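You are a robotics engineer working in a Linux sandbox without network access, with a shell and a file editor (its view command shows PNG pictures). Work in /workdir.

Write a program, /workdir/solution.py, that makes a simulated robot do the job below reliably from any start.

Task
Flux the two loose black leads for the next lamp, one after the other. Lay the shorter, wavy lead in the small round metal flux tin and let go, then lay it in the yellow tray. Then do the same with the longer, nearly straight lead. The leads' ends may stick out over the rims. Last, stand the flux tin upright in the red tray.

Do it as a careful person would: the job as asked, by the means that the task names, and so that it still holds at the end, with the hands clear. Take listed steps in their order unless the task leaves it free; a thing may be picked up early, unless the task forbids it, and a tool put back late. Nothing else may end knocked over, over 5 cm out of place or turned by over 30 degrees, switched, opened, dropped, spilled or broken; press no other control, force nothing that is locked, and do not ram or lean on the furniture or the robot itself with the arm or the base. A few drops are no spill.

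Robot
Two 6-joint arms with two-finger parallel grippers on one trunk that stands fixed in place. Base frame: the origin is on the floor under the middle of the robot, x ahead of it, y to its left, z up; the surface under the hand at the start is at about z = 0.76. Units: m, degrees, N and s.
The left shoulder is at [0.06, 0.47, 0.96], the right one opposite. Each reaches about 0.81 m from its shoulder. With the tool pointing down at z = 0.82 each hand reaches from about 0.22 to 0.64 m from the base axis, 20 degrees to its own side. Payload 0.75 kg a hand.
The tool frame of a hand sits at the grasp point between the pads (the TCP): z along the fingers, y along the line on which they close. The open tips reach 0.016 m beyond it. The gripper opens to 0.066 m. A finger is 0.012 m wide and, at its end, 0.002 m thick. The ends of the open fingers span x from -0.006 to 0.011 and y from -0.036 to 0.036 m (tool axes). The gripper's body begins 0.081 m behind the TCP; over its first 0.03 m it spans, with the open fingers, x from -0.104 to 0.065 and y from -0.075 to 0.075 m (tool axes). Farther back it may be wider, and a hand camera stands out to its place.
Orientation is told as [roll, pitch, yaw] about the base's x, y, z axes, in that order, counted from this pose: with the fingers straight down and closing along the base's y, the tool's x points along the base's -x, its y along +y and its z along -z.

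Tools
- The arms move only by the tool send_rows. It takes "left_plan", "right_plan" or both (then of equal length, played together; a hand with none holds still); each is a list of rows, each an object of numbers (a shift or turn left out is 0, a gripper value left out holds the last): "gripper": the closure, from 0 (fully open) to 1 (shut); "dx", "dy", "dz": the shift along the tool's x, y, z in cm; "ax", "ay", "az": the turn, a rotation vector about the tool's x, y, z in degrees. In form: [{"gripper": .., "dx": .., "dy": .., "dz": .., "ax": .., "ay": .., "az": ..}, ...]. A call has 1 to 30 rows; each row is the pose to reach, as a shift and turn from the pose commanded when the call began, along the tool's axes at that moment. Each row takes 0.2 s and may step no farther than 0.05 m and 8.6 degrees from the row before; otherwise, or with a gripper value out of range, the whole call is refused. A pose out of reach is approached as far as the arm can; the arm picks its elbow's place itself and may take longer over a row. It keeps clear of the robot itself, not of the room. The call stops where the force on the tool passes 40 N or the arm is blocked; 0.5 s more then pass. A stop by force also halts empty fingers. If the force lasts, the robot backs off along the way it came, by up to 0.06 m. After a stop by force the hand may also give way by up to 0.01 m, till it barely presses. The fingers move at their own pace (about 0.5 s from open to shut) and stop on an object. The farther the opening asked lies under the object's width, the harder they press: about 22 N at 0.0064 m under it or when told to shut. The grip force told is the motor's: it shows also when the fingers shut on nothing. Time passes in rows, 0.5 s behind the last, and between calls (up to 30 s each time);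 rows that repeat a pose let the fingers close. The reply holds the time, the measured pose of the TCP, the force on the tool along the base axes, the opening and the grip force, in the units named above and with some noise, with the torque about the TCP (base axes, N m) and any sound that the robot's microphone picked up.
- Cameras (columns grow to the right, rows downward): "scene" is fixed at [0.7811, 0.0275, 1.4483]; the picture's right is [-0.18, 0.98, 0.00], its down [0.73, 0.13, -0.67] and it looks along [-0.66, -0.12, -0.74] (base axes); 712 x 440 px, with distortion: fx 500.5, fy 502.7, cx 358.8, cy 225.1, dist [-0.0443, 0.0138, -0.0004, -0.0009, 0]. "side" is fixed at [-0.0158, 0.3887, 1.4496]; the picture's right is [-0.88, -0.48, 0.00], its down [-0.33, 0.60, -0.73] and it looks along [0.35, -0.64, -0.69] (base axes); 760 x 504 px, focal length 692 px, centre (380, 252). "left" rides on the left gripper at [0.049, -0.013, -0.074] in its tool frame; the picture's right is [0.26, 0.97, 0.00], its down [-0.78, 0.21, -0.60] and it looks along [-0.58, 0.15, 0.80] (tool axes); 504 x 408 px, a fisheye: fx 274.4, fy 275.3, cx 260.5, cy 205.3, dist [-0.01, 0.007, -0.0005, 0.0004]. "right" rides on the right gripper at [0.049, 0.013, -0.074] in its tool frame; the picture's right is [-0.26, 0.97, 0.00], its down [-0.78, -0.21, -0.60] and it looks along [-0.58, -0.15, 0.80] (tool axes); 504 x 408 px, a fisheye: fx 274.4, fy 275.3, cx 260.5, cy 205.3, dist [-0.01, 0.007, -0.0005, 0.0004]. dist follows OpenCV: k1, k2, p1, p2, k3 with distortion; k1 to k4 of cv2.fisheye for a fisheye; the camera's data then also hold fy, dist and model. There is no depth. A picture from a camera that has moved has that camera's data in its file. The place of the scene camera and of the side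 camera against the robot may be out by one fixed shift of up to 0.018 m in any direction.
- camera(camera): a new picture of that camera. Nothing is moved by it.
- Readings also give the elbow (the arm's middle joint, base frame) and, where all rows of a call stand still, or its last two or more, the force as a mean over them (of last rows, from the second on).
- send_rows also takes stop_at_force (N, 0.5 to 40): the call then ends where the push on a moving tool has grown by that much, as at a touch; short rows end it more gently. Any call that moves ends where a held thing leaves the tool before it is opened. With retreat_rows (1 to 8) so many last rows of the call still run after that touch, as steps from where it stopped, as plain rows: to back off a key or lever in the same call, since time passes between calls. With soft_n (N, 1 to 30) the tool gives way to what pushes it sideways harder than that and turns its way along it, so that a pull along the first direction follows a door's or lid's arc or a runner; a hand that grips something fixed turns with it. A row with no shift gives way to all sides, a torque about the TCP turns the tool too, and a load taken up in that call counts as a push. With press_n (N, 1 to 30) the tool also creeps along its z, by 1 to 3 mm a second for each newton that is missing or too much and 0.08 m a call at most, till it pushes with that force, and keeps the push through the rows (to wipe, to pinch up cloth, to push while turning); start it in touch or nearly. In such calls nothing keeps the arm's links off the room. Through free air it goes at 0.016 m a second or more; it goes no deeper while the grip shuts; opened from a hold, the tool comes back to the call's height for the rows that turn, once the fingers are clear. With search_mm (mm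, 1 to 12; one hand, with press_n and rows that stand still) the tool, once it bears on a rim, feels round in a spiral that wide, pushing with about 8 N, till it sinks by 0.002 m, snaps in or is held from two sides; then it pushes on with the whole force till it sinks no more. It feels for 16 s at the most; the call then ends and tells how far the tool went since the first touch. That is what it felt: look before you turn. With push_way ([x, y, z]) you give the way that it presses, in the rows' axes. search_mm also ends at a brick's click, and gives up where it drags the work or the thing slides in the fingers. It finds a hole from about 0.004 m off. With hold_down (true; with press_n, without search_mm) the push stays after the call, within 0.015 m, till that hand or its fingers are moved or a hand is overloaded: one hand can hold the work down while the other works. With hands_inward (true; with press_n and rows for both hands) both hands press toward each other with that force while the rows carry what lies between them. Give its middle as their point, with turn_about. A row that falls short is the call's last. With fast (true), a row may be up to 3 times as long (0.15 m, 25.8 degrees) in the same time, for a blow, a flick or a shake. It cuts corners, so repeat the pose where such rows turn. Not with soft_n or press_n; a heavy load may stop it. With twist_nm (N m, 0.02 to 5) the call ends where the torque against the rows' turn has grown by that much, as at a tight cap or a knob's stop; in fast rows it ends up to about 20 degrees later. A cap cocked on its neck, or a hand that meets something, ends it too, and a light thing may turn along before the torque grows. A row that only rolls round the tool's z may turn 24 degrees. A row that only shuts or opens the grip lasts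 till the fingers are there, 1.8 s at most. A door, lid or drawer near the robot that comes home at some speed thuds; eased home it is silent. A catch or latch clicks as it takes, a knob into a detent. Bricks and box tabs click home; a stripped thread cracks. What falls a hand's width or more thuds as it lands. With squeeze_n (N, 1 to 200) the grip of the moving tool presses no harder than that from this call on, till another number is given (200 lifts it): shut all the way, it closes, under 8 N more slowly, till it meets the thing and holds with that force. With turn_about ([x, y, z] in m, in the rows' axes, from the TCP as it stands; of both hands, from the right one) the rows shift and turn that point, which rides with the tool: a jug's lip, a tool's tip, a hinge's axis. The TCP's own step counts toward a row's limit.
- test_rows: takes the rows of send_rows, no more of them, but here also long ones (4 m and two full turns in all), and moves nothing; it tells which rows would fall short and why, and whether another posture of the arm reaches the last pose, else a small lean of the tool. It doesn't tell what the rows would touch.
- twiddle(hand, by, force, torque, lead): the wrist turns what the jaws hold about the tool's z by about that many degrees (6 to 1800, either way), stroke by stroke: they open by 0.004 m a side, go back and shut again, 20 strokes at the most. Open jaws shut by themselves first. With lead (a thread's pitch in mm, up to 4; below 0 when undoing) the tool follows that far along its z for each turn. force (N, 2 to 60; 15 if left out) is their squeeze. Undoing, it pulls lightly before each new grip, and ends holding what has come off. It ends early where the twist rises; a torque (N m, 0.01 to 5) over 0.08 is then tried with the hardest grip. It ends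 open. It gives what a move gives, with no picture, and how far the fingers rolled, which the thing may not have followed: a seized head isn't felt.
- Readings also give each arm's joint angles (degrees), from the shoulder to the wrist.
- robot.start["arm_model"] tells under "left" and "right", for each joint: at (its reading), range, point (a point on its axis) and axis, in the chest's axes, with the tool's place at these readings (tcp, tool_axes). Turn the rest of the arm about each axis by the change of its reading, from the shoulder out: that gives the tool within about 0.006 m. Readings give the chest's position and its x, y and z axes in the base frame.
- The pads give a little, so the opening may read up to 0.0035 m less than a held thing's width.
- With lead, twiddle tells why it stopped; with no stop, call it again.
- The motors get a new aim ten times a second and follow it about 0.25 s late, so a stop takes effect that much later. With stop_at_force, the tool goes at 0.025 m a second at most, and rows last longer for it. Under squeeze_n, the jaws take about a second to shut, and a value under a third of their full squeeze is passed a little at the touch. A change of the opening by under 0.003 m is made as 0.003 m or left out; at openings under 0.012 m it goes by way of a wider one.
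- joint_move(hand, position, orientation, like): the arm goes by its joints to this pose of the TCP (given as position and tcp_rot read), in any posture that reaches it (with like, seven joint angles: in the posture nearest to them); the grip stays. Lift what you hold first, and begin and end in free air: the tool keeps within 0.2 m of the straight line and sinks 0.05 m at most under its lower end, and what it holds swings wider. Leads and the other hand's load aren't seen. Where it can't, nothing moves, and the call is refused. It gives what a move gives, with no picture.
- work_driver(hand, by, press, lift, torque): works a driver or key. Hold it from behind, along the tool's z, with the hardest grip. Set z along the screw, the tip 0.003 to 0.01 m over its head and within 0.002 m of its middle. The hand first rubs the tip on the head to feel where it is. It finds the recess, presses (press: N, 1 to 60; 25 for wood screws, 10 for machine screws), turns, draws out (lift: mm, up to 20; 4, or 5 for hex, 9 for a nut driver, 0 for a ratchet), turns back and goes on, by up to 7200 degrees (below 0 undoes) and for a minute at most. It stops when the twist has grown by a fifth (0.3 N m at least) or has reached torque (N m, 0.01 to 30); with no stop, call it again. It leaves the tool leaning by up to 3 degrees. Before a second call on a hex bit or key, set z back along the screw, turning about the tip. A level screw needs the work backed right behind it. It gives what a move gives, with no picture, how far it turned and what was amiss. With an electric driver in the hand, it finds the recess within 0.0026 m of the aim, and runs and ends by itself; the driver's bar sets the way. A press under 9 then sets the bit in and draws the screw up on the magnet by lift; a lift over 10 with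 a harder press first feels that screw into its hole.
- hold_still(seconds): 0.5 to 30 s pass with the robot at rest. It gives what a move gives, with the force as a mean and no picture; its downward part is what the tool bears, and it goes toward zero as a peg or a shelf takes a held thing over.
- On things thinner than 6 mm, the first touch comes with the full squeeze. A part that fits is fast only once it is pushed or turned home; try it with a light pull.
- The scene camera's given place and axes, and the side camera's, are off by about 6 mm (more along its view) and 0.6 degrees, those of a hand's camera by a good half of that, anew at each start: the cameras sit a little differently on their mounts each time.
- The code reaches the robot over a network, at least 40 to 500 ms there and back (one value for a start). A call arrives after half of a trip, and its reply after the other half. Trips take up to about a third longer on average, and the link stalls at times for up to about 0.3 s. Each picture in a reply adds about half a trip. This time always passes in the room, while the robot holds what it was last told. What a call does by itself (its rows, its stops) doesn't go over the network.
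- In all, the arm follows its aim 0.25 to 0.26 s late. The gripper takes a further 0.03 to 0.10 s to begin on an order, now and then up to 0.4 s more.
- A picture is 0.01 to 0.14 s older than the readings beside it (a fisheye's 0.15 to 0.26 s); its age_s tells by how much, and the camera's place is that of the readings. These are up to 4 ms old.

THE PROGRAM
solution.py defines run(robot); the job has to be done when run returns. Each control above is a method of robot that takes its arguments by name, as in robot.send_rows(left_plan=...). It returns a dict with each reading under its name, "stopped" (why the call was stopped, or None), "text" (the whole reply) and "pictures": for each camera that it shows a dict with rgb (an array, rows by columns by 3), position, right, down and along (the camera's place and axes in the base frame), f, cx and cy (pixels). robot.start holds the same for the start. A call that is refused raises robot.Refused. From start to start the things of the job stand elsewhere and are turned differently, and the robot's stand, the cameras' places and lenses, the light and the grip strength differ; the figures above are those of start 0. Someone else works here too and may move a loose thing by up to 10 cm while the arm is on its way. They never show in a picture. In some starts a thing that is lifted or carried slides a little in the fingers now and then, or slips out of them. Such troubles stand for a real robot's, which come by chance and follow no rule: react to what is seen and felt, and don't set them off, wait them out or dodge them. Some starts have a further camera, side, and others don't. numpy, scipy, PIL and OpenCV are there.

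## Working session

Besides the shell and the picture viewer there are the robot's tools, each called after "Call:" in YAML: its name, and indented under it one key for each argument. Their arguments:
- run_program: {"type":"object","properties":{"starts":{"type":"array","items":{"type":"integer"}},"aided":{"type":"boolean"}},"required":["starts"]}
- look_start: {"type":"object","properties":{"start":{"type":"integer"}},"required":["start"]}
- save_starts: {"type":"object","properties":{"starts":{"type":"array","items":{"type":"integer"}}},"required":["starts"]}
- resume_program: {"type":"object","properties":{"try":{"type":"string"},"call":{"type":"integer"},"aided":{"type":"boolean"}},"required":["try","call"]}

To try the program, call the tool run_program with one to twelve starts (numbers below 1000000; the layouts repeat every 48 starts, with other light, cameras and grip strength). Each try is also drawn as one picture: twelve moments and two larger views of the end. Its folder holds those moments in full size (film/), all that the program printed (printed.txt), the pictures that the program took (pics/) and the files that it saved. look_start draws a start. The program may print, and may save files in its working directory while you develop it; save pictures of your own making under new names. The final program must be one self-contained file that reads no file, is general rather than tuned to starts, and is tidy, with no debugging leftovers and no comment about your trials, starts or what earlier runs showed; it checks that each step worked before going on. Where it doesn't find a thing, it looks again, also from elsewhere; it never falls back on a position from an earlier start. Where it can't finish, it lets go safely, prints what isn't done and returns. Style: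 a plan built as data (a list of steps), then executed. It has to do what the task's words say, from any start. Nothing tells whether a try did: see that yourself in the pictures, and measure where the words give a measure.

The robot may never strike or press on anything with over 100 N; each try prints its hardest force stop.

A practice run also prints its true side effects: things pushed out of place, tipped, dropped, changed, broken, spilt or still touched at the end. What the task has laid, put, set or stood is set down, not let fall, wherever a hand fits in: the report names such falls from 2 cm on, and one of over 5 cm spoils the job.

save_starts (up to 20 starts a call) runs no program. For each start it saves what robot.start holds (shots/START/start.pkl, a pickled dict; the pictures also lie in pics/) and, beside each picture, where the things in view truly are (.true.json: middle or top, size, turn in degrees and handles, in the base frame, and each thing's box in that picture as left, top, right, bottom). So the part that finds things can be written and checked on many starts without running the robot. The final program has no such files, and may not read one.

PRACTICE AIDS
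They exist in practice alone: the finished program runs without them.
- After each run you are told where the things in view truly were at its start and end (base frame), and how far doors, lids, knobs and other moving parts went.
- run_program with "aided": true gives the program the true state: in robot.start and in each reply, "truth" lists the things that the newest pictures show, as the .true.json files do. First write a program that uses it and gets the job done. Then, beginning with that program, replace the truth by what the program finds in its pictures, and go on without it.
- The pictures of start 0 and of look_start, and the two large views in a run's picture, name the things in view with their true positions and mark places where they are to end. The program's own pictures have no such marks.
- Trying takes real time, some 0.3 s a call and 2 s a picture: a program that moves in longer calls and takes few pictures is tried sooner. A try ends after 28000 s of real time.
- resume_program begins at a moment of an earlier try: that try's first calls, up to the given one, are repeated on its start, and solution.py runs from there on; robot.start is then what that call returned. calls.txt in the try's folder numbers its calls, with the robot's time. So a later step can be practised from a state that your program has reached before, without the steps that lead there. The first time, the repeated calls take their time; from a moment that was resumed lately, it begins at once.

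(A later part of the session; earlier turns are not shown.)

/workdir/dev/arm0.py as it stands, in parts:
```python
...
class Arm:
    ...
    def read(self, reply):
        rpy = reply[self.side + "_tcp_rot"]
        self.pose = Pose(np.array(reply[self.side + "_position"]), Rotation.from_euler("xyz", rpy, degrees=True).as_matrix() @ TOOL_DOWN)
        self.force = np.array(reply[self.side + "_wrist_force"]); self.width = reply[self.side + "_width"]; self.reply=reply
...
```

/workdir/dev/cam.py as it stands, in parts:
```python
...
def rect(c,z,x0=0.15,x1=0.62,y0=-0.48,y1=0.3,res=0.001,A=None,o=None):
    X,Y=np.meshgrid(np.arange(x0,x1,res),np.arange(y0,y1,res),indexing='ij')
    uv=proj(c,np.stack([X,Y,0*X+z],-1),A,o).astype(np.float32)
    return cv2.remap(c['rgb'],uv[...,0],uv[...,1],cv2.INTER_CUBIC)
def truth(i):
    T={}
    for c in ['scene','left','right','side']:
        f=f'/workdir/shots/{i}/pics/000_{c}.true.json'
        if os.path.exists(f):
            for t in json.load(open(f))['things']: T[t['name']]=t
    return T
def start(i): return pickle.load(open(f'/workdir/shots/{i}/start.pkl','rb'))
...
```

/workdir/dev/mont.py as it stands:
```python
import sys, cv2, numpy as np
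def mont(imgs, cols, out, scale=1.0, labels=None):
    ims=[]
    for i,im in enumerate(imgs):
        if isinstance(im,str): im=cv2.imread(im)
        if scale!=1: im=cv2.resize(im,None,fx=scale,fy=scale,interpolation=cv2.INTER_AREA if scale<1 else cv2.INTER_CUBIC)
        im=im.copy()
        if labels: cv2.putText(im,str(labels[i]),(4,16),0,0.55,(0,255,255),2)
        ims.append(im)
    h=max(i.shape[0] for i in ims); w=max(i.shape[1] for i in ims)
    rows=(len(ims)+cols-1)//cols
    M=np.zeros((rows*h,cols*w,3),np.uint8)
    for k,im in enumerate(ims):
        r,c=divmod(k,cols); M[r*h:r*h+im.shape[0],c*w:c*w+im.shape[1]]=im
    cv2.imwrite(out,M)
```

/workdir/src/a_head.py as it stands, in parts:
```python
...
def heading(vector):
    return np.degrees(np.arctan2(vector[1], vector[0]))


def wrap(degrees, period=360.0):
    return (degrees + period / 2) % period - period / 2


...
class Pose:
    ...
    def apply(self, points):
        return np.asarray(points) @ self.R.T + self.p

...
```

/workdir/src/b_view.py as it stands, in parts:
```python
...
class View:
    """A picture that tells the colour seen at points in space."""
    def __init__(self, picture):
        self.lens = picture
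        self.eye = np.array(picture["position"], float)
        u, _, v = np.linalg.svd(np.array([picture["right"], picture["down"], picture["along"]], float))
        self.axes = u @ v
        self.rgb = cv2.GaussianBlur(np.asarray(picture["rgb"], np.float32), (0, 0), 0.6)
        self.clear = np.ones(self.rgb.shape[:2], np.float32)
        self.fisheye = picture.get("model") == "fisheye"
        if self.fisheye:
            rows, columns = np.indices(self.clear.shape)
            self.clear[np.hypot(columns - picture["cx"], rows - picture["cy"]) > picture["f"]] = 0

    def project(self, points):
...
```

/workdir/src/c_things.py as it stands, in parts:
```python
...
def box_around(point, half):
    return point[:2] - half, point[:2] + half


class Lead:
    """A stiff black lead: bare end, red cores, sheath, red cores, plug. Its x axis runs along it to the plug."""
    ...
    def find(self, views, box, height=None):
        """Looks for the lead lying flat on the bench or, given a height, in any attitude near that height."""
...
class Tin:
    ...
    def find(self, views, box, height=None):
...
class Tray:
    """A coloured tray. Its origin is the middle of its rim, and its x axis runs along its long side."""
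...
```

View /workdir/start0/pics/000_scene.png

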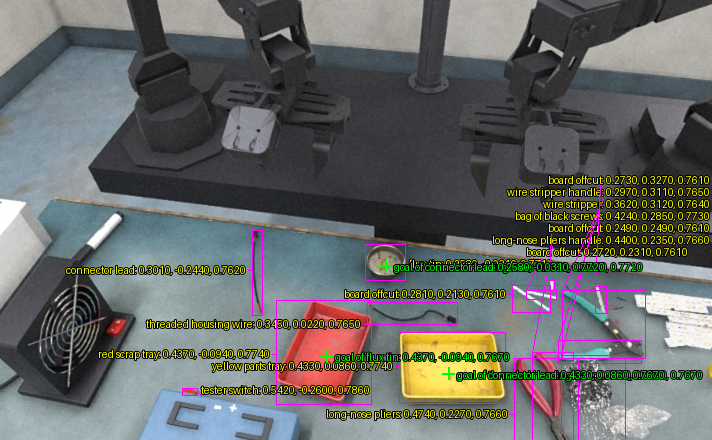

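```bash
cd /workdir && ls runs runs/006_start13 runs/004_start0 shots/0 shots/0/pics; cat shots/0/pics/000_scene.true.json | head -c 2500; cat solution.py
```

```text
runs:
003_start0
004_start0
005_start0
005_start5
005_start9
006_start13
006_start14

runs/004_start0:
calls.txt
film
film.png
pics
printed.txt
solution.py

runs/006_start13:
calls.txt
film
film.png
log.pkl
pics
printed.txt
solution.py

shots/0:
pics
start.pkl

shots/0/pics:
000_left.json
000_left.png
000_left.true.json
000_right.json
000_right.png
000_right.true.json
000_scene.json
000_scene.png
000_scene.true.json
000_side.json
000_side.png
000_side.true.json
{"time_s": 0.0, "things": [{"name": "threaded housing wire", "centre": [0.345, 0.022, 0.765], "size": [0.135, 0.017, 0.053], "yaw": 89.0, "tilt": 0, "foot_top_z": [0.759, 0.771], "box": [367, 302, 457, 324]}, {"name": "flux tin", "centre": [0.258, -0.031, 0.771], "size": [0.065, 0.065, 0.023], "yaw": 142.0, "tilt": 0, "foot_top_z": [0.76, 0.783], "box": [365, 244, 405, 280]}, {"name": "yellow parts tray", "centre": [0.433, 0.086, 0.774], "size": [0.14, 0.1, 0.028], "yaw": 99.0, "tilt": 0, "foot_top_z": [0.76, 0.788], "box": [399, 332, 505, 403]}, {"name": "connector lead", "centre": [0.301, -0.244, 0.762], "size": [0.177, 0.048, 0.007], "yaw": 34.0, "tilt": 0, "foot_top_z": [0.759, 0.765], "box": [252, 230, 262, 315]}, {"name": "red scrap tray", "centre": [0.437, -0.094, 0.774], "size": [0.14, 0.1, 0.028], "yaw": 171.0, "tilt": 0, "foot_top_z": [0.76, 0.788], "box": [276, 300, 371, 404]}, {"name": "board offcut", "centre": [0.281, 0.213, 0.761], "size": [0.068, 0.005, 0.001], "yaw": -124.0, "tilt": 0, "foot_top_z": [0.76, 0.761], "box": [512, 285, 550, 312]}, {"name": "board offcut", "centre": [0.272, 0.231, 0.761], "size": [0.048, 0.005, 0.001], "yaw":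 -96.0, "tilt": 0, "foot_top_z": [0.76, 0.761], "box": [526, 290, 556, 299]}, {"name": "long-nose pliers", "centre": [0.474, 0.227, 0.766], "size": [0.084, 0.15, 0.012], "yaw": -90.0, "tilt": 0, "foot_top_z": [0.76, 0.772], "box": [514, 358, 578, 454]}, {"name": "insulation scrap", "centre": [0.292, 0.262, 0.761], "size": [0.02, 0.002, 0.002], "yaw": -122.0, "tilt": 0, "foot_top_z": [0.76, 0.762]}, {"name": "long-nose pliers handle", "centre": [0.44, 0.235, 0.766], "moves": "turns", "axis": [0.0, 0.0, -1.0], "pivot": [0.493, 0.236, 0.766], "now": 0.0, "shut_open": [14.0, 0.0], "box": [532, 352, 573, 453]}, {"name": "board offcut", "centre": [0.249, 0.249, 0.761], "size": [0.018, 0.005, 0.001], "yaw": 173.0, "tilt": 0, "foot_top_z": [0.76, 0.761], "box": [549, 280, 554, 290]}, {"name": "bag of black screws", "centre": [0.424, 0.285, 0.773], "corners": [[0.45, 0.254, 0.768], [0.447, 0.315, 0.765], [0.387, 0.307, 0.769], [0.395, 0.256, 0.774]], "top_z": 0.789, "box": [561, 355, 625, 453]}, {"name": "wire stripper", "centre": [0.362, 0.312, 0.764], "size": [0.13, 0.048, 0.008], "yaw": -88.0, "tilt": 0, "foot_top_z": [0.76, 0.768], "box": [558, 340, 641, 363]}, {"name": "wire stripper handle", "centre": [0.297, 0.311, 0.765], "moves": "turns", "axis": [0.01, 0.0, 1.0], "pivot": [0.347, 0.355, 0.764], "now": -0.0,import sys,pickle; sys.path.insert(0,'/workdir/dev')
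from arm0 import *
np.set_printoptions(suppress=True,linewidth=200)
def run(robot):
    T={t['name']:t for t in robot.start['truth']}
    A={s:Arm(robot,s) for s in ('left','right')}
    log=[]
    def snap(a,tag):
        r=robot.camera(camera=a.side); log.append(dict(tag=tag,side=a.side,pic=r['pictures'][a.side],p=a.pose.p,R=a.pose.R,w=a.width,truth=r.get('truth')))
    for side,name,dy in (('left','threaded housing wire',0),('right','connector lead',-12)):
        a=A[side]; o=A['right' if side=='left' else 'left']
        o.move(Pose(np.array([0.3,0.35*(1 if o.side=='left' else -1),1.0]),down(0)))
        c=np.array(T[name]['centre']); yaw=T[name]['yaw']+dy
        pref=-50 if side=='left' else 50
        yaw=pref+wrap(yaw-pref,180); R=down(yaw)
        for h,dx,dyy in ((0.12,0.03,0),(0.09,0.03,0.035),(0.09,0.03,-0.035),(0.09,0.06,0),(0.09,0.02,0),(0.06,0.03,0)):
            a.move(Pose(c+UP*h-R[:,0]*(-dx)+R[:,1]*dyy,R),0.066); snap(a,name)
        for w in (0.045,0.03,0.02,0.01,0):
            a.send([a.command]*3,w); snap(a,'w')
        R=down(yaw+ (90 if yaw<pref else -90))
        for h,dx in ((0.11,0.0),(0.11,-0.04)):
            a.move(Pose(c+UP*h+R[:,0]*dx,R),0.066); snap(a,name)
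        for d in ([0,0,-.03],[0,0,-.005],[0,0,.005],[.003,0,0],[-.003,0.002,0],[0,0,0.03],[0,0,-.03],[0,0,0.003],[0,0,-0.003]):
            a.move(a.pose.shifted(np.array(d)))
        a.move(a.pose.raised(0.1))
    pickle.dump(log,open('log.pkl','wb'))
```

```bash
cd /workdir && cat > dev/lib.py <<'E'
import glob,sys
sys.path.insert(0,'/workdir/dev')
import cam as C
from mont import mont
_src=''.join(open(f).read() for f in sorted(glob.glob('/workdir/src/[a-y]_*.py')))
open('/tmp/_all.py','w').write(_src)
exec(compile(_src,'/tmp/_all.py','exec'))
np.set_printoptions(suppress=True,linewidth=200,precision=4)
WAVY=[[-70.3,1.0,2.9],[-59.1,-3.4,0.8],[-46.6,-8.2,-0.9],[-29.9,-12.7,-1.2],[-15.7,-13.4,-1.0],[-1.8,-10.7,0.2],[11.9,-4.8,1.4],[19.7,1.9,0.8],[22.9,9.6,-0.8],[28.4,15.1,-1.4],[40.5,14.5,-1.3],[51.1,9.9,1.2],[57.4,6.8,3.1],[67.6,1.0,5.0]]
STRAIGHT=[[-89.5,-4.1,-0.6],[-66.9,-1.1,-0.8],[-37.2,2.3,-1.0],[-11.4,3.7,-1.1],[14.2,3.7,-1.2],[40.6,2.1,-1.1],[63.2,-0.6,-0.3],[73.3,-1.9,0.3],[89.5,-4.1,1.1]]
def things():
    return {'threaded housing wire':Lead('wavy',WAVY,(5,-1,0)),'connector lead':Lead('straight',STRAIGHT,(11,3,0)),'flux tin':Tin('tin'),'yellow parts tray':Tray('yellow',48),'red scrap tray':Tray('red',2)}
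YOFF={'threaded housing wire':-3.7,'connector lead':166,'flux tin':0,'yellow parts tray':0,'red scrap tray':0}
def draw(im,view,thing,pose,col=(0,255,0),s=1):
    if isinstance(thing,Tray):
        pts=np.array([[1,1],[1,-1],[-1,-1],[-1,1],[1,1]])*thing.HALF; pts=np.c_[pts,np.zeros(5)]
        pts=np.vstack([np.linspace(a,b,10) for a,b in zip(pts,pts[1:])])
    elif isinstance(thing,Tin): pts=thing.body[:48]
    else: pts=thing.body[::2]
    for p in view.project(pose.apply(pts)):
        if np.all(abs(p)<5000): cv2.circle(im,(int(round(p[0]*s+(s-1)/2)),int(round(p[1]*s+(s-1)/2))),1,col,-1)
E
cat > dev/t1.py <<'E'
from lib import *
import time,pickle
cams=sys.argv[1].split(',')
res=[]
for i in range(int(sys.argv[2]),int(sys.argv[3])):
    s=C.start(i); T=C.truth(i)
    for cam in cams:
        if cam not in s['pictures']: continue
        v=View(s['pictures'][cam]); line=f'{i:2d} {cam:5s}'
        for n,th in things().items():
            t0=time.time(); r=th.find([v],WORK_AREA); dt=time.time()-t0
            e=(r.pose.p[:2]-T[n]['centre'][:2])*1000 if n in T else np.array([999,999])
            ye=wrap(heading(r.pose.R[:,0])-T[n]['yaw']-YOFF[n],180 if 'tray' in n else 360) if n in T and n!='flux tin' else 0
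            line+=f' | {e[0]:4.0f} {e[1]:4.0f} {ye:4.0f} q{r.quality:.2f} s{r.seen:.1f}'
            res.append((i,cam,n,r.pose.p,r.pose.R,r.quality,r.seen,e,ye,dt))
        print(line,flush=True)
pickle.dump(res,open(f'/tmp/t1_{sys.argv[1]}_{sys.argv[2]}.pkl','wb'))
for n in things(): print(n,np.mean([r[-1] for r in res if r[2]==n]))
E
cd dev && OMP_NUM_THREADS=1 python t1.py scene 0 34
```

```text
 0 scene |   -5   11    1 q1.00 s1.0 |   -4    5    0 q1.00 s1.0 |   -6    9    0 q0.90 s1.0 |   -7   11    0 q0.93 s1.0 |   -5   11    1 q0.93 s1.0
 1 scene |  -28    2    2 q0.80 s1.0 |  -17   -3    1 q1.00 s1.0 |  -26    3    0 q0.83 s1.0 |  -24    4   -1 q0.87 s1.0 |  -21    2    0 q0.91 s1.0
 2 scene |   11   -0    2 q0.72 s1.0 |    3    3   -0 q1.00 s1.0 |    8    1    0 q0.96 s1.0 |    5   -2    0 q0.96 s1.0 |    3    1    0 q0.96 s1.0
 3 scene |    7   -9   -1 q0.90 s1.0 |   -1   -2   -0 q1.00 s1.0 |    1   -6    0 q0.77 s1.0 |   -2   -8    0 q0.95 s1.0 |   -3   -5    2 q0.94 s1.0
 4 scene |   15   -5    0 q0.90 s1.0 |   17   -6   -0 q1.00 s1.0 |   15   -6    0 q0.72 s1.0 |   12   -6    0 q0.91 s1.0 |   13   -6    1 q0.95 s1.0
 5 scene |  -29   -3   -1 q0.90 s1.0 |  -24  -11    0 q1.00 s1.0 |  -25   -4    0 q0.92 s1.0 |  -24   -2    0 q0.91 s1.0 |  -24   -3    0 q0.92 s1.0
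 6 scene |    6  -17   -1 q0.90 s1.0 |    5  -13    0 q0.98 s1.0 |    7  -16    0 q0.73 s1.0 |    9  -15   -1 q0.96 s1.0 |    8  -16   -1 q0.95 s1.0
 7 scene |   -5    6   -2 q0.90 s1.0 |   -8   10    0 q1.00 s1.0 |   -4    7    0 q0.78 s1.0 |   -5    4   -1 q0.97 s1.0 |   -7    5    0 q0.95 s1.0
 8 scene |   -3   -1   -0 q0.88 s1.0 |   -8   -6   -0 q0.90 s1.0 |   -4   -1    0 q0.78 s1.0 |   -3   -2   -1 q0.95 s1.0 |   -4   -4   -1 q0.91 s1.0
 9 scene |  -10  -18   -1 q0.90 s1.0 |   -6  -25    0 q1.00 s1.0 |   -8  -20    0 q0.79 s1.0 |   -8  -21    0 q0.90 s1.0 |   -9  -21    0 q0.93 s1.0
10 scene |    3    6   -0 q0.74 s1.0 |    2    6    1 q1.00 s1.0 |    2    5    0 q0.80 s1.0 |    1    3    0 q0.94 s1.0 |    0    4    0 q0.96 s1.0
11 scene |   -9   11    1 q0.90 s1.0 |  -10   11   -1 q1.00 s1.0 |   -6   12    0 q0.85 s1.0 |   -8   13    0 q0.98 s1.0 |   -7   10   -1 q0.95 s1.0
12 scene |  -15   17    1 q0.90 s1.0 |  171  445  118 q0.74 s1.0 |  -12   17    0 q0.68 s1.0 |  -11   17    1 q0.87 s1.0 |  -12   14   -2 q0.91 s1.0
13 scene |   16    3   -1 q0.90 s1.0 |   14    3   -1 q1.00 s1.0 |   18    3    0 q0.88 s1.0 |   17    1   -1 q0.94 s1.0 |   15    2   -1 q0.94 s1.0
14 scene |  -18    9   -0 q0.90 s1.0 |  -13    8    1 q1.00 s1.0 |  -15   10    0 q0.97 s1.0 |  -16   11    0 q0.95 s0.9 |  -15   11    0 q0.98 s1.0
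15 scene |    0  -15    1 q1.00 s1.0 |    2  -16    1 q1.00 s1.0 |   -1  -15    0 q0.92 s1.0 |   -2  -13    1 q0.91 s1.0 |   -1  -13    0 q0.94 s1.0
16 scene |  -13    9    1 q1.00 s1.0 |  -17    7   -4 q1.00 s1.0 |  -18    8    0 q0.87 s1.0 |  -17    6   -1 q0.96 s1.0 |  -18    5   -1 q0.96 s1.0
17 scene |    8   15   -2 q0.94 s1.0 |    8   21   -0 q1.00 s1.0 |    7   22    0 q0.77 s1.0 |    2   17   -1 q0.96 s1.0 |    1   22   -2 q0.93 s1.0
18 scene |   -8   -2    1 q1.00 s1.0 |   -9   -3    0 q1.00 s1.0 |   -8   -2    0 q0.94 s1.0 |   -7   -2   -1 q0.97 s1.0 |   -8   -5   -1 q0.97 s1.0
19 scene |  -15    3   -1 q0.90 s1.0 |   -9   -7   -0 q1.00 s1.0 |  -12   -0    0 q0.96 s1.0 |   -7    1   -1 q0.91 s1.0 |   -8   -3    0 q0.92 s1.0
20 scene |   15    3    1 q1.00 s1.0 |   15    4    0 q1.00 s1.0 |   14    2    0 q0.75 s1.0 |   14    5    0 q0.92 s1.0 |   15    3   -1 q0.95 s1.0
21 scene |    1  -17   -1 q1.00 s1.0 |    1  -17    0 q0.99 s1.0 |   -2  -16    0 q0.79 s1.0 |   -2  -17    0 q0.90 s1.0 |   -3  -17    0 q0.94 s1.0
22 scene |   -6  -21    0 q0.90 s1.0 |    0  -16    3 q1.00 s1.0 |   -3  -20    0 q0.81 s1.0 |   -4  -18    0 q0.94 s1.0 |   -1  -20    0 q0.96 s1.0
23 scene |    1   -3    1 q1.00 s1.0 |    2   -7   -1 q1.00 s1.0 |   -1   -5    0 q0.88 s1.0 |    0   -4    0 q0.88 s1.0 |    0   -5    0 q0.92 s1.0
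24 scene |   -1  -14    1 q1.00 s1.0 |    5  -21   -0 q1.00 s1.0 |    3  -18    0 q0.94 s1.0 |    5  -16    0 q0.93 s1.0 |    6  -21   -1 q0.94 s1.0
25 scene |    4   13   -1 q1.00 s1.0 |   10    8    1 q0.99 s1.0 |    5   12    0 q0.81 s1.0 |   11   18    0 q0.96 s1.0 |    8   14   -1 q0.91 s1.0
26 scene |   99   45 -107 q0.55 s1.0 |    2  -15   -0 q1.00 s1.0 |    2  -16    0 q0.82 s1.0 |    3  -18   -1 q0.94 s1.0 |    1  -19    0 q0.96 s1.0
27 scene |   10   -9    0 q0.77 s1.0 |    7  -15   -1 q1.00 s1.0 |   11  -12    0 q0.77 s1.0 |   17   -7    1 q0.85 s1.0 |   16  -10    0 q0.87 s1.0
28 scene |   -2  -10    0 q1.00 s1.0 |    2   -8    1 q1.00 s1.0 |   -1   -8    0 q0.79 s1.0 |   -5   -4    0 q0.88 s1.0 |   -1   -8    1 q0.92 s1.0
29 scene |   -3    4    0 q0.91 s1.0 |   -3    4    0 q0.99 s1.0 |   -4    5    0 q0.92 s1.0 |   -3    7    0 q0.90 s1.0 |   -2    4    0 q0.91 s1.0
30 scene |  -18   11   -1 q0.90 s1.0 |  -19   10    1 q1.00 s1.0 |  -17   13    0 q0.83 s1.0 |  -18   14    0 q0.98 s1.0 |  -18   11    1 q0.95 s1.0
31 scene |   -9    8    2 q0.93 s1.0 |   -8    8   -1 q1.00 s1.0 |  -11    8    0 q0.90 s1.0 |  -12    9    0 q0.91 s1.0 |  -11    6    0 q0.95 s1.0
32 scene |    9   14   -1 q0.90 s1.0 |    9   15    0 q1.00 s1.0 |   11   12    0 q0.79 s1.0 |   12   14    0 q0.88 s1.0 |   12   12   -1 q0.94 s1.0
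33 scene |   -4  -10    1 q1.00 s1.0 |   -1  -14    0 q1.00 s1.0 |   -3  -10    0 q0.87 s1.0 |   -5   -9    0 q0.92 s1.0 |   -4   -8    0 q0.95 s1.0
threaded housing wire 0.5516546333537382
connector lead 0.5465208642623004
flux tin 0.14632561627556295
yellow parts tray 0.08091089304755716
red scrap tray 0.07988410136278938
```

```bash
cd /workdir/dev && (OMP_NUM_THREADS=1 python t1.py side 0 34 > /tmp/side.txt & OMP_NUM_THREADS=1 python t1.py left,right 0 17 > /tmp/lr.txt; wait); cat /tmp/side.txt /tmp/lr.txt; python -c "
from mont import *
mont(['../shots/12/pics/000_scene.png','../shots/26/pics/000_scene.png','../shots/2/pics/000_scene.png','../shots/10/pics/000_scene.png'],2,'m.png',1.2)"
```

```text
 0 side  |    7    6    1 q0.90 s1.0 |    9    2    1 q0.98 s1.0 |    8    7    0 q0.89 s1.0 |    6    5    2 q0.86 s1.0 |    8    4    0 q0.97 s1.0
 1 side  |  -13    5    1 q0.83 s1.0 |   -5    6    1 q1.00 s1.0 |  -10    8    0 q0.81 s1.0 |  -11    7    0 q0.86 s1.0 |  -11    7    0 q0.91 s1.0
 2 side  |   12    9    2 q0.90 s1.0 |    8   11    4 q1.00 s1.0 |   12    9    0 q0.83 s1.0 |    9    9    0 q0.96 s1.0 |   11   10    0 q0.93 s1.0
 3 side  |   -5  -10    2 q0.84 s1.0 |  -11  -10   -0 q1.00 s1.0 |   -7  -11    0 q0.89 s1.0 |   -8  -10    0 q0.93 s1.0 |  -10  -10    0 q0.93 s1.0
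 4 side  |    5   -2    0 q0.78 s1.0 |    4   -5    1 q1.00 s1.0 |    3   -4    0 q0.91 s1.0 |    4   -3    0 q0.96 s1.0 |    3   -4    0 q0.96 s1.0
 5 side  |  -11   -0   -0 q1.00 s1.0 |   -5   -5   -1 q0.90 s1.0 |   -6   -3    0 q0.69 s1.0 |   -8   -2    0 q0.96 s1.0 |   -7   -3    1 q0.96 s1.0
 6 side  |   -2  -16   -1 q0.90 s1.0 |   -3  -14   -0 q1.00 s1.0 |    2  -14    0 q0.89 s1.0 |    0  -15    0 q0.96 s1.0 |    0  -14    0 q0.96 s1.0
 7 side  |  -13   -2    0 q1.00 s1.0 |  -11    2    3 q1.00 s1.0 |  -10   -2    0 q0.92 s1.0 |  -11   -4   -1 q0.96 s1.0 |  -11   -2    0 q0.97 s1.0
 8 side  |  -16    4   -0 q1.00 s1.0 |  -20    2    0 q1.00 s1.0 |  -17    7    0 q0.96 s1.0 |  -18    6    0 q0.95 s1.0 |  -18    6    1 q0.97 s1.0
 9 side  |   -7  -13    1 q1.00 s1.0 |   -0  -18    0 q1.00 s1.0 |   -3  -15    0 q0.91 s1.0 |   -6  -16    1 q0.92 s1.0 |   -5  -14    1 q0.95 s1.0
10 side  |   12    6    1 q0.84 s1.0 |   16    5    1 q1.00 s1.0 |   16    6    0 q0.72 s1.0 |   15    5   -1 q0.91 s1.0 |   15    4    0 q0.85 s1.0
11 side  |   -6    6    0 q0.97 s1.0 |   -7    5    0 q1.00 s1.0 |   -5    4    0 q0.79 s1.0 |    1    8    1 q0.95 s1.0 |    0    4    0 q0.95 s1.0
12 side  |  -13   13   -1 q0.90 s1.0 |  -14   10   -1 q1.00 s1.0 |  -11   13    0 q0.88 s1.0 |  -11   14    0 q0.91 s1.0 |  -14   10    0 q0.91 s1.0
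13 side  |    6    9    3 q0.90 s1.0 |    8    8    2 q1.00 s1.0 |   11    9    0 q0.88 s1.0 |    9    9    0 q0.98 s1.0 |    9    9    1 q0.96 s1.0
14 side  |  -12    5    1 q0.90 s1.0 |  -13    4   -2 q1.00 s1.0 |  -11    8    0 q0.83 s1.0 |  -12    7   -1 q0.97 s1.0 |  -14    8   -3 q0.95 s1.0
15 side  |    2   -5    0 q1.00 s1.0 |    1   -8    1 q1.00 s1.0 |   -1   -6    0 q0.82 s1.0 |   -1   -4    1 q0.92 s1.0 |    0   -3    0 q0.95 s1.0
16 side  |   -1   27    0 q1.00 s1.0 |   -3   23   -0 q1.00 s1.0 |   -5   25    0 q0.88 s1.0 |   -3   26    1 q0.93 s1.0 |   -3   22    0 q0.96 s1.0
17 side  |    3   16    0 q0.98 s1.0 |    4   13    2 q0.99 s1.0 |    0   15    0 q0.84 s1.0 |    2   20    1 q0.94 s1.0 |    1   19    0 q0.96 s1.0
18 side  |    5  -10   -1 q1.00 s1.0 |    2   -9    2 q1.00 s1.0 |    5  -10    0 q0.97 s1.0 |    4  -10    0 q0.94 s1.0 |    4  -11    0 q0.97 s1.0
19 side  |   -2   -6   -0 q0.82 s1.0 |    3  -12    4 q1.00 s1.0 |    1   -8    0 q0.93 s1.0 |    1   -6   -1 q0.95 s1.0 |    1   -8    0 q0.94 s1.0
20 side  |    7   -9   -0 q1.00 s1.0 |    5   -5    1 q1.00 s1.0 |    5   -9    0 q1.00 s1.0 |    5   -9    0 q0.96 s0.9 |    4  -10    0 q0.98 s1.0
21 side  |    3  -15    2 q1.00 s1.0 |    3   -9    2 q0.99 s1.0 |    2  -12    0 q0.81 s1.0 |   -1  -14    0 q0.98 s1.0 |   -1  -12    0 q0.97 s1.0
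22 side  |   -3  -11    0 q0.90 s1.0 |  237  474 -134 q0.71 s1.0 |    1  -10    0 q0.86 s1.0 |    1   -8    0 q0.95 s1.0 |    2  -13    0 q0.92 s1.0
23 side  |   12   -4   -0 q0.91 s1.0 |   11   -7    0 q0.98 s1.0 |    8   -8    0 q0.69 s1.0 |   11   -5    0 q0.98 s1.0 |   10   -7   -1 q0.97 s1.0
24 side  |  -11  -11    0 q0.90 s1.0 |   -3  -12    1 q0.97 s1.0 |   -6  -11    0 q0.88 s1.0 |   -6  -11    0 q0.94 s1.0 |   -4  -14    0 q0.97 s1.0
25 side  |   -2    5    0 q0.90 s1.0 |   -3    5   -0 q1.00 s1.0 |   -2    9    0 q0.87 s1.0 |   -3    8   -2 q0.96 s1.0 |   -4    8   -2 q0.96 s1.0
26 side  |  158   96 -109 q0.84 s0.6 |  238  409  -80 q0.71 s0.9 |    8  -16    0 q0.81 s1.0 |    8  -18    0 q0.97 s1.0 |    9  -19    0 q0.95 s1.0
27 side  |   -5  -14    1 q0.90 s1.0 |   -8  -16   -0 q1.00 s1.0 |   -3  -15    0 q0.94 s1.0 |   -4  -15    0 q0.93 s1.0 |   -3  -15    0 q0.96 s1.0
28 side  |   -4   -6    0 q0.97 s1.0 |   -6   -2    2 q1.00 s1.0 |   -4   -7    0 q0.85 s1.0 |   -6   -7    0 q0.97 s1.0 |   -6   -6    0 q0.97 s1.0
29 side  |    1   12   -1 q1.00 s1.0 |   -1   18    1 q1.00 s1.0 |   -2   15    0 q0.96 s1.0 |   -2   15    0 q0.97 s1.0 |   -2   15    0 q0.96 s1.0
30 side  |  -14   19    1 q1.00 s1.0 |  -15   13    1 q1.00 s1.0 |  -13   17    0 q0.56 s1.0 |  -10   23    0 q0.97 s1.0 |  -10   20    0 q0.97 s1.0
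31 side  |   -2    2   -1 q0.99 s1.0 |    0    5   -4 q1.00 s1.0 |   -3    3    0 q0.89 s1.0 |   -7    2    0 q0.95 s1.0 |   -6    2    0 q0.98 s1.0
32 side  |    2   13   -0 q0.89 s1.0 |    2   16   -0 q0.98 s1.0 |    5   14    0 q0.97 s1.0 |    5   15    0 q0.97 s1.0 |    4   13    0 q0.95 s1.0
33 side  |   16    5    1 q1.00 s1.0 |   19   -5    2 q0.99 s1.0 |   16    0    0 q0.78 s1.0 |   16    4    0 q0.88 s1.0 |   16    2    0 q0.93 s1.0
threaded housing wire 0.57394198810353
connector lead 0.5707770235398236
flux tin 0.15914596529567943
yellow parts tray 0.08286701230441823
red scrap tray 0.08329569592195399
 0 left  |  -13    7   -1 q0.88 s1.0 |   57  522   88 q0.43 s1.0 |  201  290    0 q0.27 s1.0 |  -15    5    1 q0.84 s1.0 |  -13   12    1 q0.82 s1.0
 0 right |   -8   14    2 q0.94 s1.0 |    2    7    2 q1.00 s1.0 |   -8    9    0 q0.95 s0.5 |  -10   23    2 q0.64 s1.0 |   -4   14    2 q0.85 s1.0
 1 left  |  176  101 -117 q0.38 s1.0 |   38  561   28 q0.39 s1.0 |  220  304    0 q0.23 s1.0 |   -4  -10   -1 q0.87 s1.0 |   -4  -13    0 q0.53 s1.0
 1 right |  253  129   82 q0.74 s0.7 |   -4   13   -4 q1.00 s1.0 |    8   20    0 q0.96 s0.5 |   17   19   -5 q0.86 s1.0 |    5    6   -4 q0.81 s1.0
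 2 left  |   -3    4    2 q0.95 s1.0 |   -2    2    2 q0.93 s0.7 |   -1    3    0 q0.61 s1.0 |   -8    5    1 q0.97 s1.0 | -228 -324   65 q0.00 s0.0
 2 right |   13   13   -1 q0.92 s0.4 |   -9    9   -2 q0.96 s0.3 |    3    8    0 q0.74 s0.5 |   13    6   -4 q0.96 s0.9 |    3   -3   -3 q0.77 s1.0
 3 left  |  -13   -3   -1 q0.92 s0.5 | -219  475 -133 q0.73 s0.7 |  -12   -5    0 q0.57 s1.0 |  -19   -6   -3 q0.92 s1.0 | -111 -281  -45 q0.00 s0.0
 3 right |   -7   -5    1 q0.92 s0.5 |  -12   -3    1 q1.00 s1.0 |   -5   -4    0 q0.60 s1.0 |  -10   -9    0 q0.95 s0.9 |  -11   -7   -1 q0.44 s1.0
 4 left  |  151  198   63 q0.37 s1.0 |  104  494  174 q0.47 s1.0 |   -6  -17    0 q0.79 s1.0 |   -2  -18   -1 q0.85 s1.0 |   -3  -34    0 q0.72 s1.0
 4 right |   -6 -251   -2 q0.85 s0.4 |   -3   -8    1 q0.96 s0.4 |   -9   -5    0 q0.66 s0.7 |  -16   -5    1 q0.95 s0.9 |  -11   -5    1 q0.77 s1.0
 5 left  |   28  155 -162 q0.56 s0.6 |  -75  486 -157 q0.49 s0.8 |  176  307    0 q0.37 s1.0 |   -4  -20    0 q0.63 s1.0 |    2  -23    0 q0.83 s0.8
 5 right |  201  123  125 q0.68 s1.0 |  -26   -1   -3 q0.97 s1.0 |  -10    7    0 q0.69 s0.9 |   -3    0   -6 q0.87 s1.0 |  -16   -5   -5 q0.72 s1.0
 6 left  |   19   21    0 q0.94 s1.0 |    9  244 -147 q0.71 s0.4 |  261  -66    0 q0.44 s1.0 |   14   23    1 q0.94 s1.0 |   18   47    0 q0.36 s1.0
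 6 right |  104   -2 -173 q0.82 s0.4 |   85  230   61 q0.80 s0.4 |  -10  -44    0 q0.57 s0.6 |  -23  -59    3 q0.93 s0.7 |  -15  -49    1 q0.89 s1.0
 7 left  |    1    7   -3 q0.98 s1.0 |  -96  455 -102 q0.73 s0.8 |  266  305    0 q0.38 s1.0 |    0    1   -2 q0.94 s1.0 |   -7    3    0 q0.70 s1.0
 7 right |  -29 -304  -55 q0.82 s0.4 |   -8   -7    2 q0.96 s0.6 |  230   23    0 q0.27 s1.0 |  -18  -15   -2 q0.94 s0.8 |  -12  -10    0 q0.76 s1.0
 8 left  |   -3    2   -3 q0.93 s1.0 |  -64  292  113 q0.77 s0.8 |  -12    4    0 q0.50 s1.0 |  -12   -4   -4 q0.80 s1.0 |  -18   -1   -2 q0.29 s1.0
 8 right |  -14    4    2 q0.96 s1.0 |   -6    1    2 q0.96 s1.0 |  -10    9    0 q0.64 s1.0 |  -13   13    2 q0.37 s1.0 |   -8   12    2 q0.96 s1.0
 9 left  |    1   -6    1 q0.88 s1.0 |   19   -4    4 q0.96 s1.0 |   12   -6    0 q0.64 s1.0 |    3   -4    2 q0.98 s1.0 | -230 -391   87 q0.00 s0.0
 9 right |  212   86 -162 q0.86 s0.5 |    1    4   -1 q0.97 s1.0 |    5    9    0 q0.66 s1.0 |    8    8    0 q0.89 s1.0 |    4    3   -1 q0.62 s1.0
10 left  |  -19   29   -8 q0.76 s0.3 |    5  -20    1 q1.00 s1.0 |    0  -13    0 q0.58 s1.0 |   -1   -8    1 q0.68 s1.0 | -338  143  -30 q0.60 s0.0
10 right |  194  211    5 q0.53 s0.7 |   21   -5    3 q1.00 s1.0 |   13   -5    0 q0.59 s1.0 |    9   -5    3 q0.58 s1.0 |   22   -5    3 q0.87 s1.0
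11 left  |    3   -2    6 q1.00 s1.0 |   27   15 -169 q0.96 s1.0 |   24    1    0 q0.88 s1.0 |    1   15    6 q0.97 s1.0 |   21   17    4 q0.36 s1.0
11 right |   11 -394  -57 q0.51 s0.5 |  -11    9    1 q1.00 s1.0 |  273  -60    0 q0.33 s1.0 |    8   38  -90 q0.93 s0.2 |   -8    8   -1 q0.96 s1.0
12 left  |  172  114  -44 q0.36 s1.0 |   35  469 -157 q0.47 s1.0 |    9   -5    0 q0.69 s1.0 |   -5    5    7 q0.75 s1.0 |   12   13    7 q0.46 s1.0
12 right |  247 -529 -107 q0.33 s1.0 |  166 -207   86 q0.65 s1.0 |  172 -417    0 q0.65 s1.0 |    9   11    1 q0.95 s0.2 |   -1    3   -3 q0.87 s1.0
13 left  |   -3    6   -2 q0.92 s0.9 | -131  482 -177 q0.71 s0.8 |   -3    1    0 q0.63 s1.0 |    0   -2   -2 q0.79 s1.0 |   -3   -5   -2 q0.71 s1.0
13 right |   21  -20   -5 q0.93 s1.0 |    5  -15   -2 q1.00 s1.0 |   15  -16    0 q0.47 s1.0 |   16  -29   -1 q0.57 s1.0 |   13  -21   -2 q0.79 s1.0
14 left  |  -11    2   -0 q1.00 s1.0 | -178  518   68 q0.77 s0.8 |  224  342    0 q0.38 s1.0 |  -11    3   -1 q0.94 s1.0 |  -11    5    0 q0.69 s1.0
14 right |   -1    5   -0 q0.96 s0.7 |   -0    3    0 q1.00 s1.0 |   -1    5    0 q0.82 s0.6 |    2    6   -1 q0.94 s1.0 |    0    3   -1 q0.51 s1.0
15 left  |    5    5   -6 q0.83 s1.0 |   39  531 -166 q0.45 s1.0 |  300  380    0 q0.57 s1.0 |    1   -6   -5 q0.57 s1.0 |  -11   -6   -6 q0.62 s1.0
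15 right |   13   25   -0 q0.92 s0.7 |    3   15   -1 q1.00 s1.0 |    6   19    0 q0.67 s0.6 |   12   29    0 q0.72 s1.0 |    8   14   -3 q0.25 s1.0
16 left  |  -13   -8   -0 q0.98 s1.0 | -147  446  -33 q0.76 s0.9 |  -16  -12    0 q0.86 s0.5 |  -13  -10    0 q0.83 s1.0 | -209 -375   39 q0.00 s0.0
16 right |   -8  -19    4 q0.92 s0.3 |    5  -15    2 q1.00 s1.0 |  345  -82    0 q0.31 s1.0 |  -11  -15    3 q0.95 s1.0 |   -3  -12    2 q0.45 s1.0
threaded housing wire 0.5652473393608543
connector lead 0.5585263476652258
flux tin 0.15827615822062774
yellow parts tray 0.08238377991844625
red scrap tray 0.08260881900787354
```

View /workdir/dev/m.png

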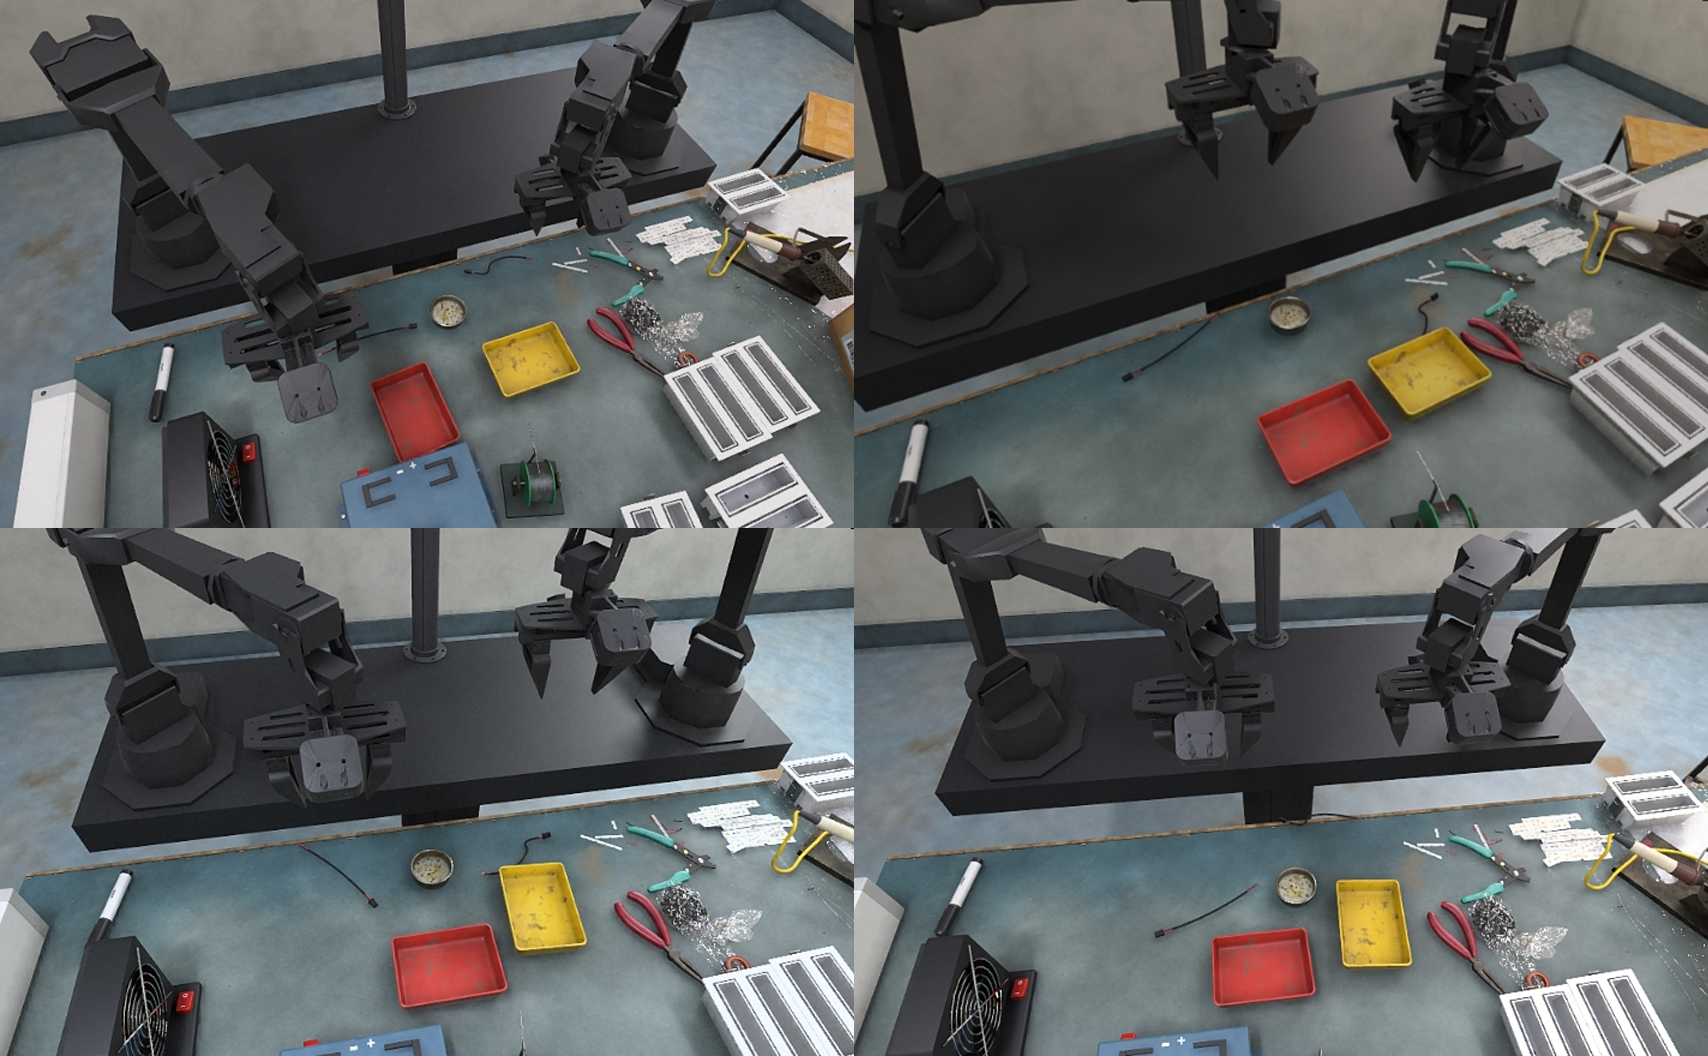

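```bash
cd /workdir/dev && python - <<'E'
from lib import *
s=C.start(0)
m=s['arm_model']['right']
print({k:(v if k!='joints' else None) for k,v in m.items()} if isinstance(m,dict) else type(m))
for j in (m['joints'] if isinstance(m,dict) else m): print(j)
names={}
for i in range(34):
    for n,t in C.truth(i).items(): names.setdefault(n,[]).append(t)
for n,l in names.items():
    c=np.array([t['centre'] for t in l]); top=[t.get('foot_top_z',[0,t.get('top_z',0)])[1] for t in l]
    print(f'{n:28s}',len(l),c.min(0),c.max(0),l[0].get('size'),max(top))
E
python - <<'E'
import sys; sys.path.insert(0,'/workdir/dev')
from lib import *
ims=[]
for i in (2,10):
    s=C.start(i); T=C.truth(i)
    for cam in ('scene','side'):
        c=s['pictures'][cam]; v=View(c)
        r=Tin('t').find([v],box_around(np.array(T['flux tin']['centre']),0.04)); o=np.array(c['position'])-np.append(r.pose.p[:2]-T['flux tin']['centre'][:2],0)
        im=C.rect(c,0.833,x0=0.0,x1=0.6,y0=-0.65,y1=0.15,o=o)[:,:,::-1].copy()
        im=(255*(im/255.)**0.6).astype(np.uint8)
        for x in range(100,250,20): cv2.line(im,(400,x),(420,x),(0,0,255)); cv2.putText(im,str(x),(425,x+4),0,0.4,(0,255,255))
        ims.append(im)
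mont(ims,2,'/workdir/dev/m.png')
E
```

```text
{'at': [50.86, 11.07, 0.0, 81.67, 0.0, 87.86, 50.75], 'range': [[-175.0, 175.0], [-104.0, 70.0], [0.0, 0.0], [2.0, 178.0], [-175.0, 175.0], [-105.0, 126.0], [-175.0, 175.0]], 'point': [[0.06, -0.47, -0.0481], [0.06, -0.47, 0.0], [0.06, -0.47, 0.0], [0.1332, -0.38, 0.283], [0.2593, -0.225, 0.2734], [0.3224, -0.1476, 0.2686], [0.3217, -0.1484, 0.1639]], 'axis': [[0.0, 0.0, 1.0], [-0.7757, 0.6312, 0.0], [0.0, 0.0, 0.0], [-0.7757, 0.6312, 0.0], [0.6304, 0.7748, -0.0479], [-0.7757, 0.6312, 0.0001], [-0.0067, -0.0081, -0.9999]], 'slides': [False, False, False, False, False, False, False], 'tcp': [0.3211, -0.1492, 0.0689], 'tool_axes': [[-1.0, -0.0012, 0.0059], [-0.0012, 1.0, -0.0081], [-0.0059, -0.0081, -1.0]]}Traceback (most recent call last):
  File "<stdin>", line 5, in <module>
KeyError: 'joints'
```

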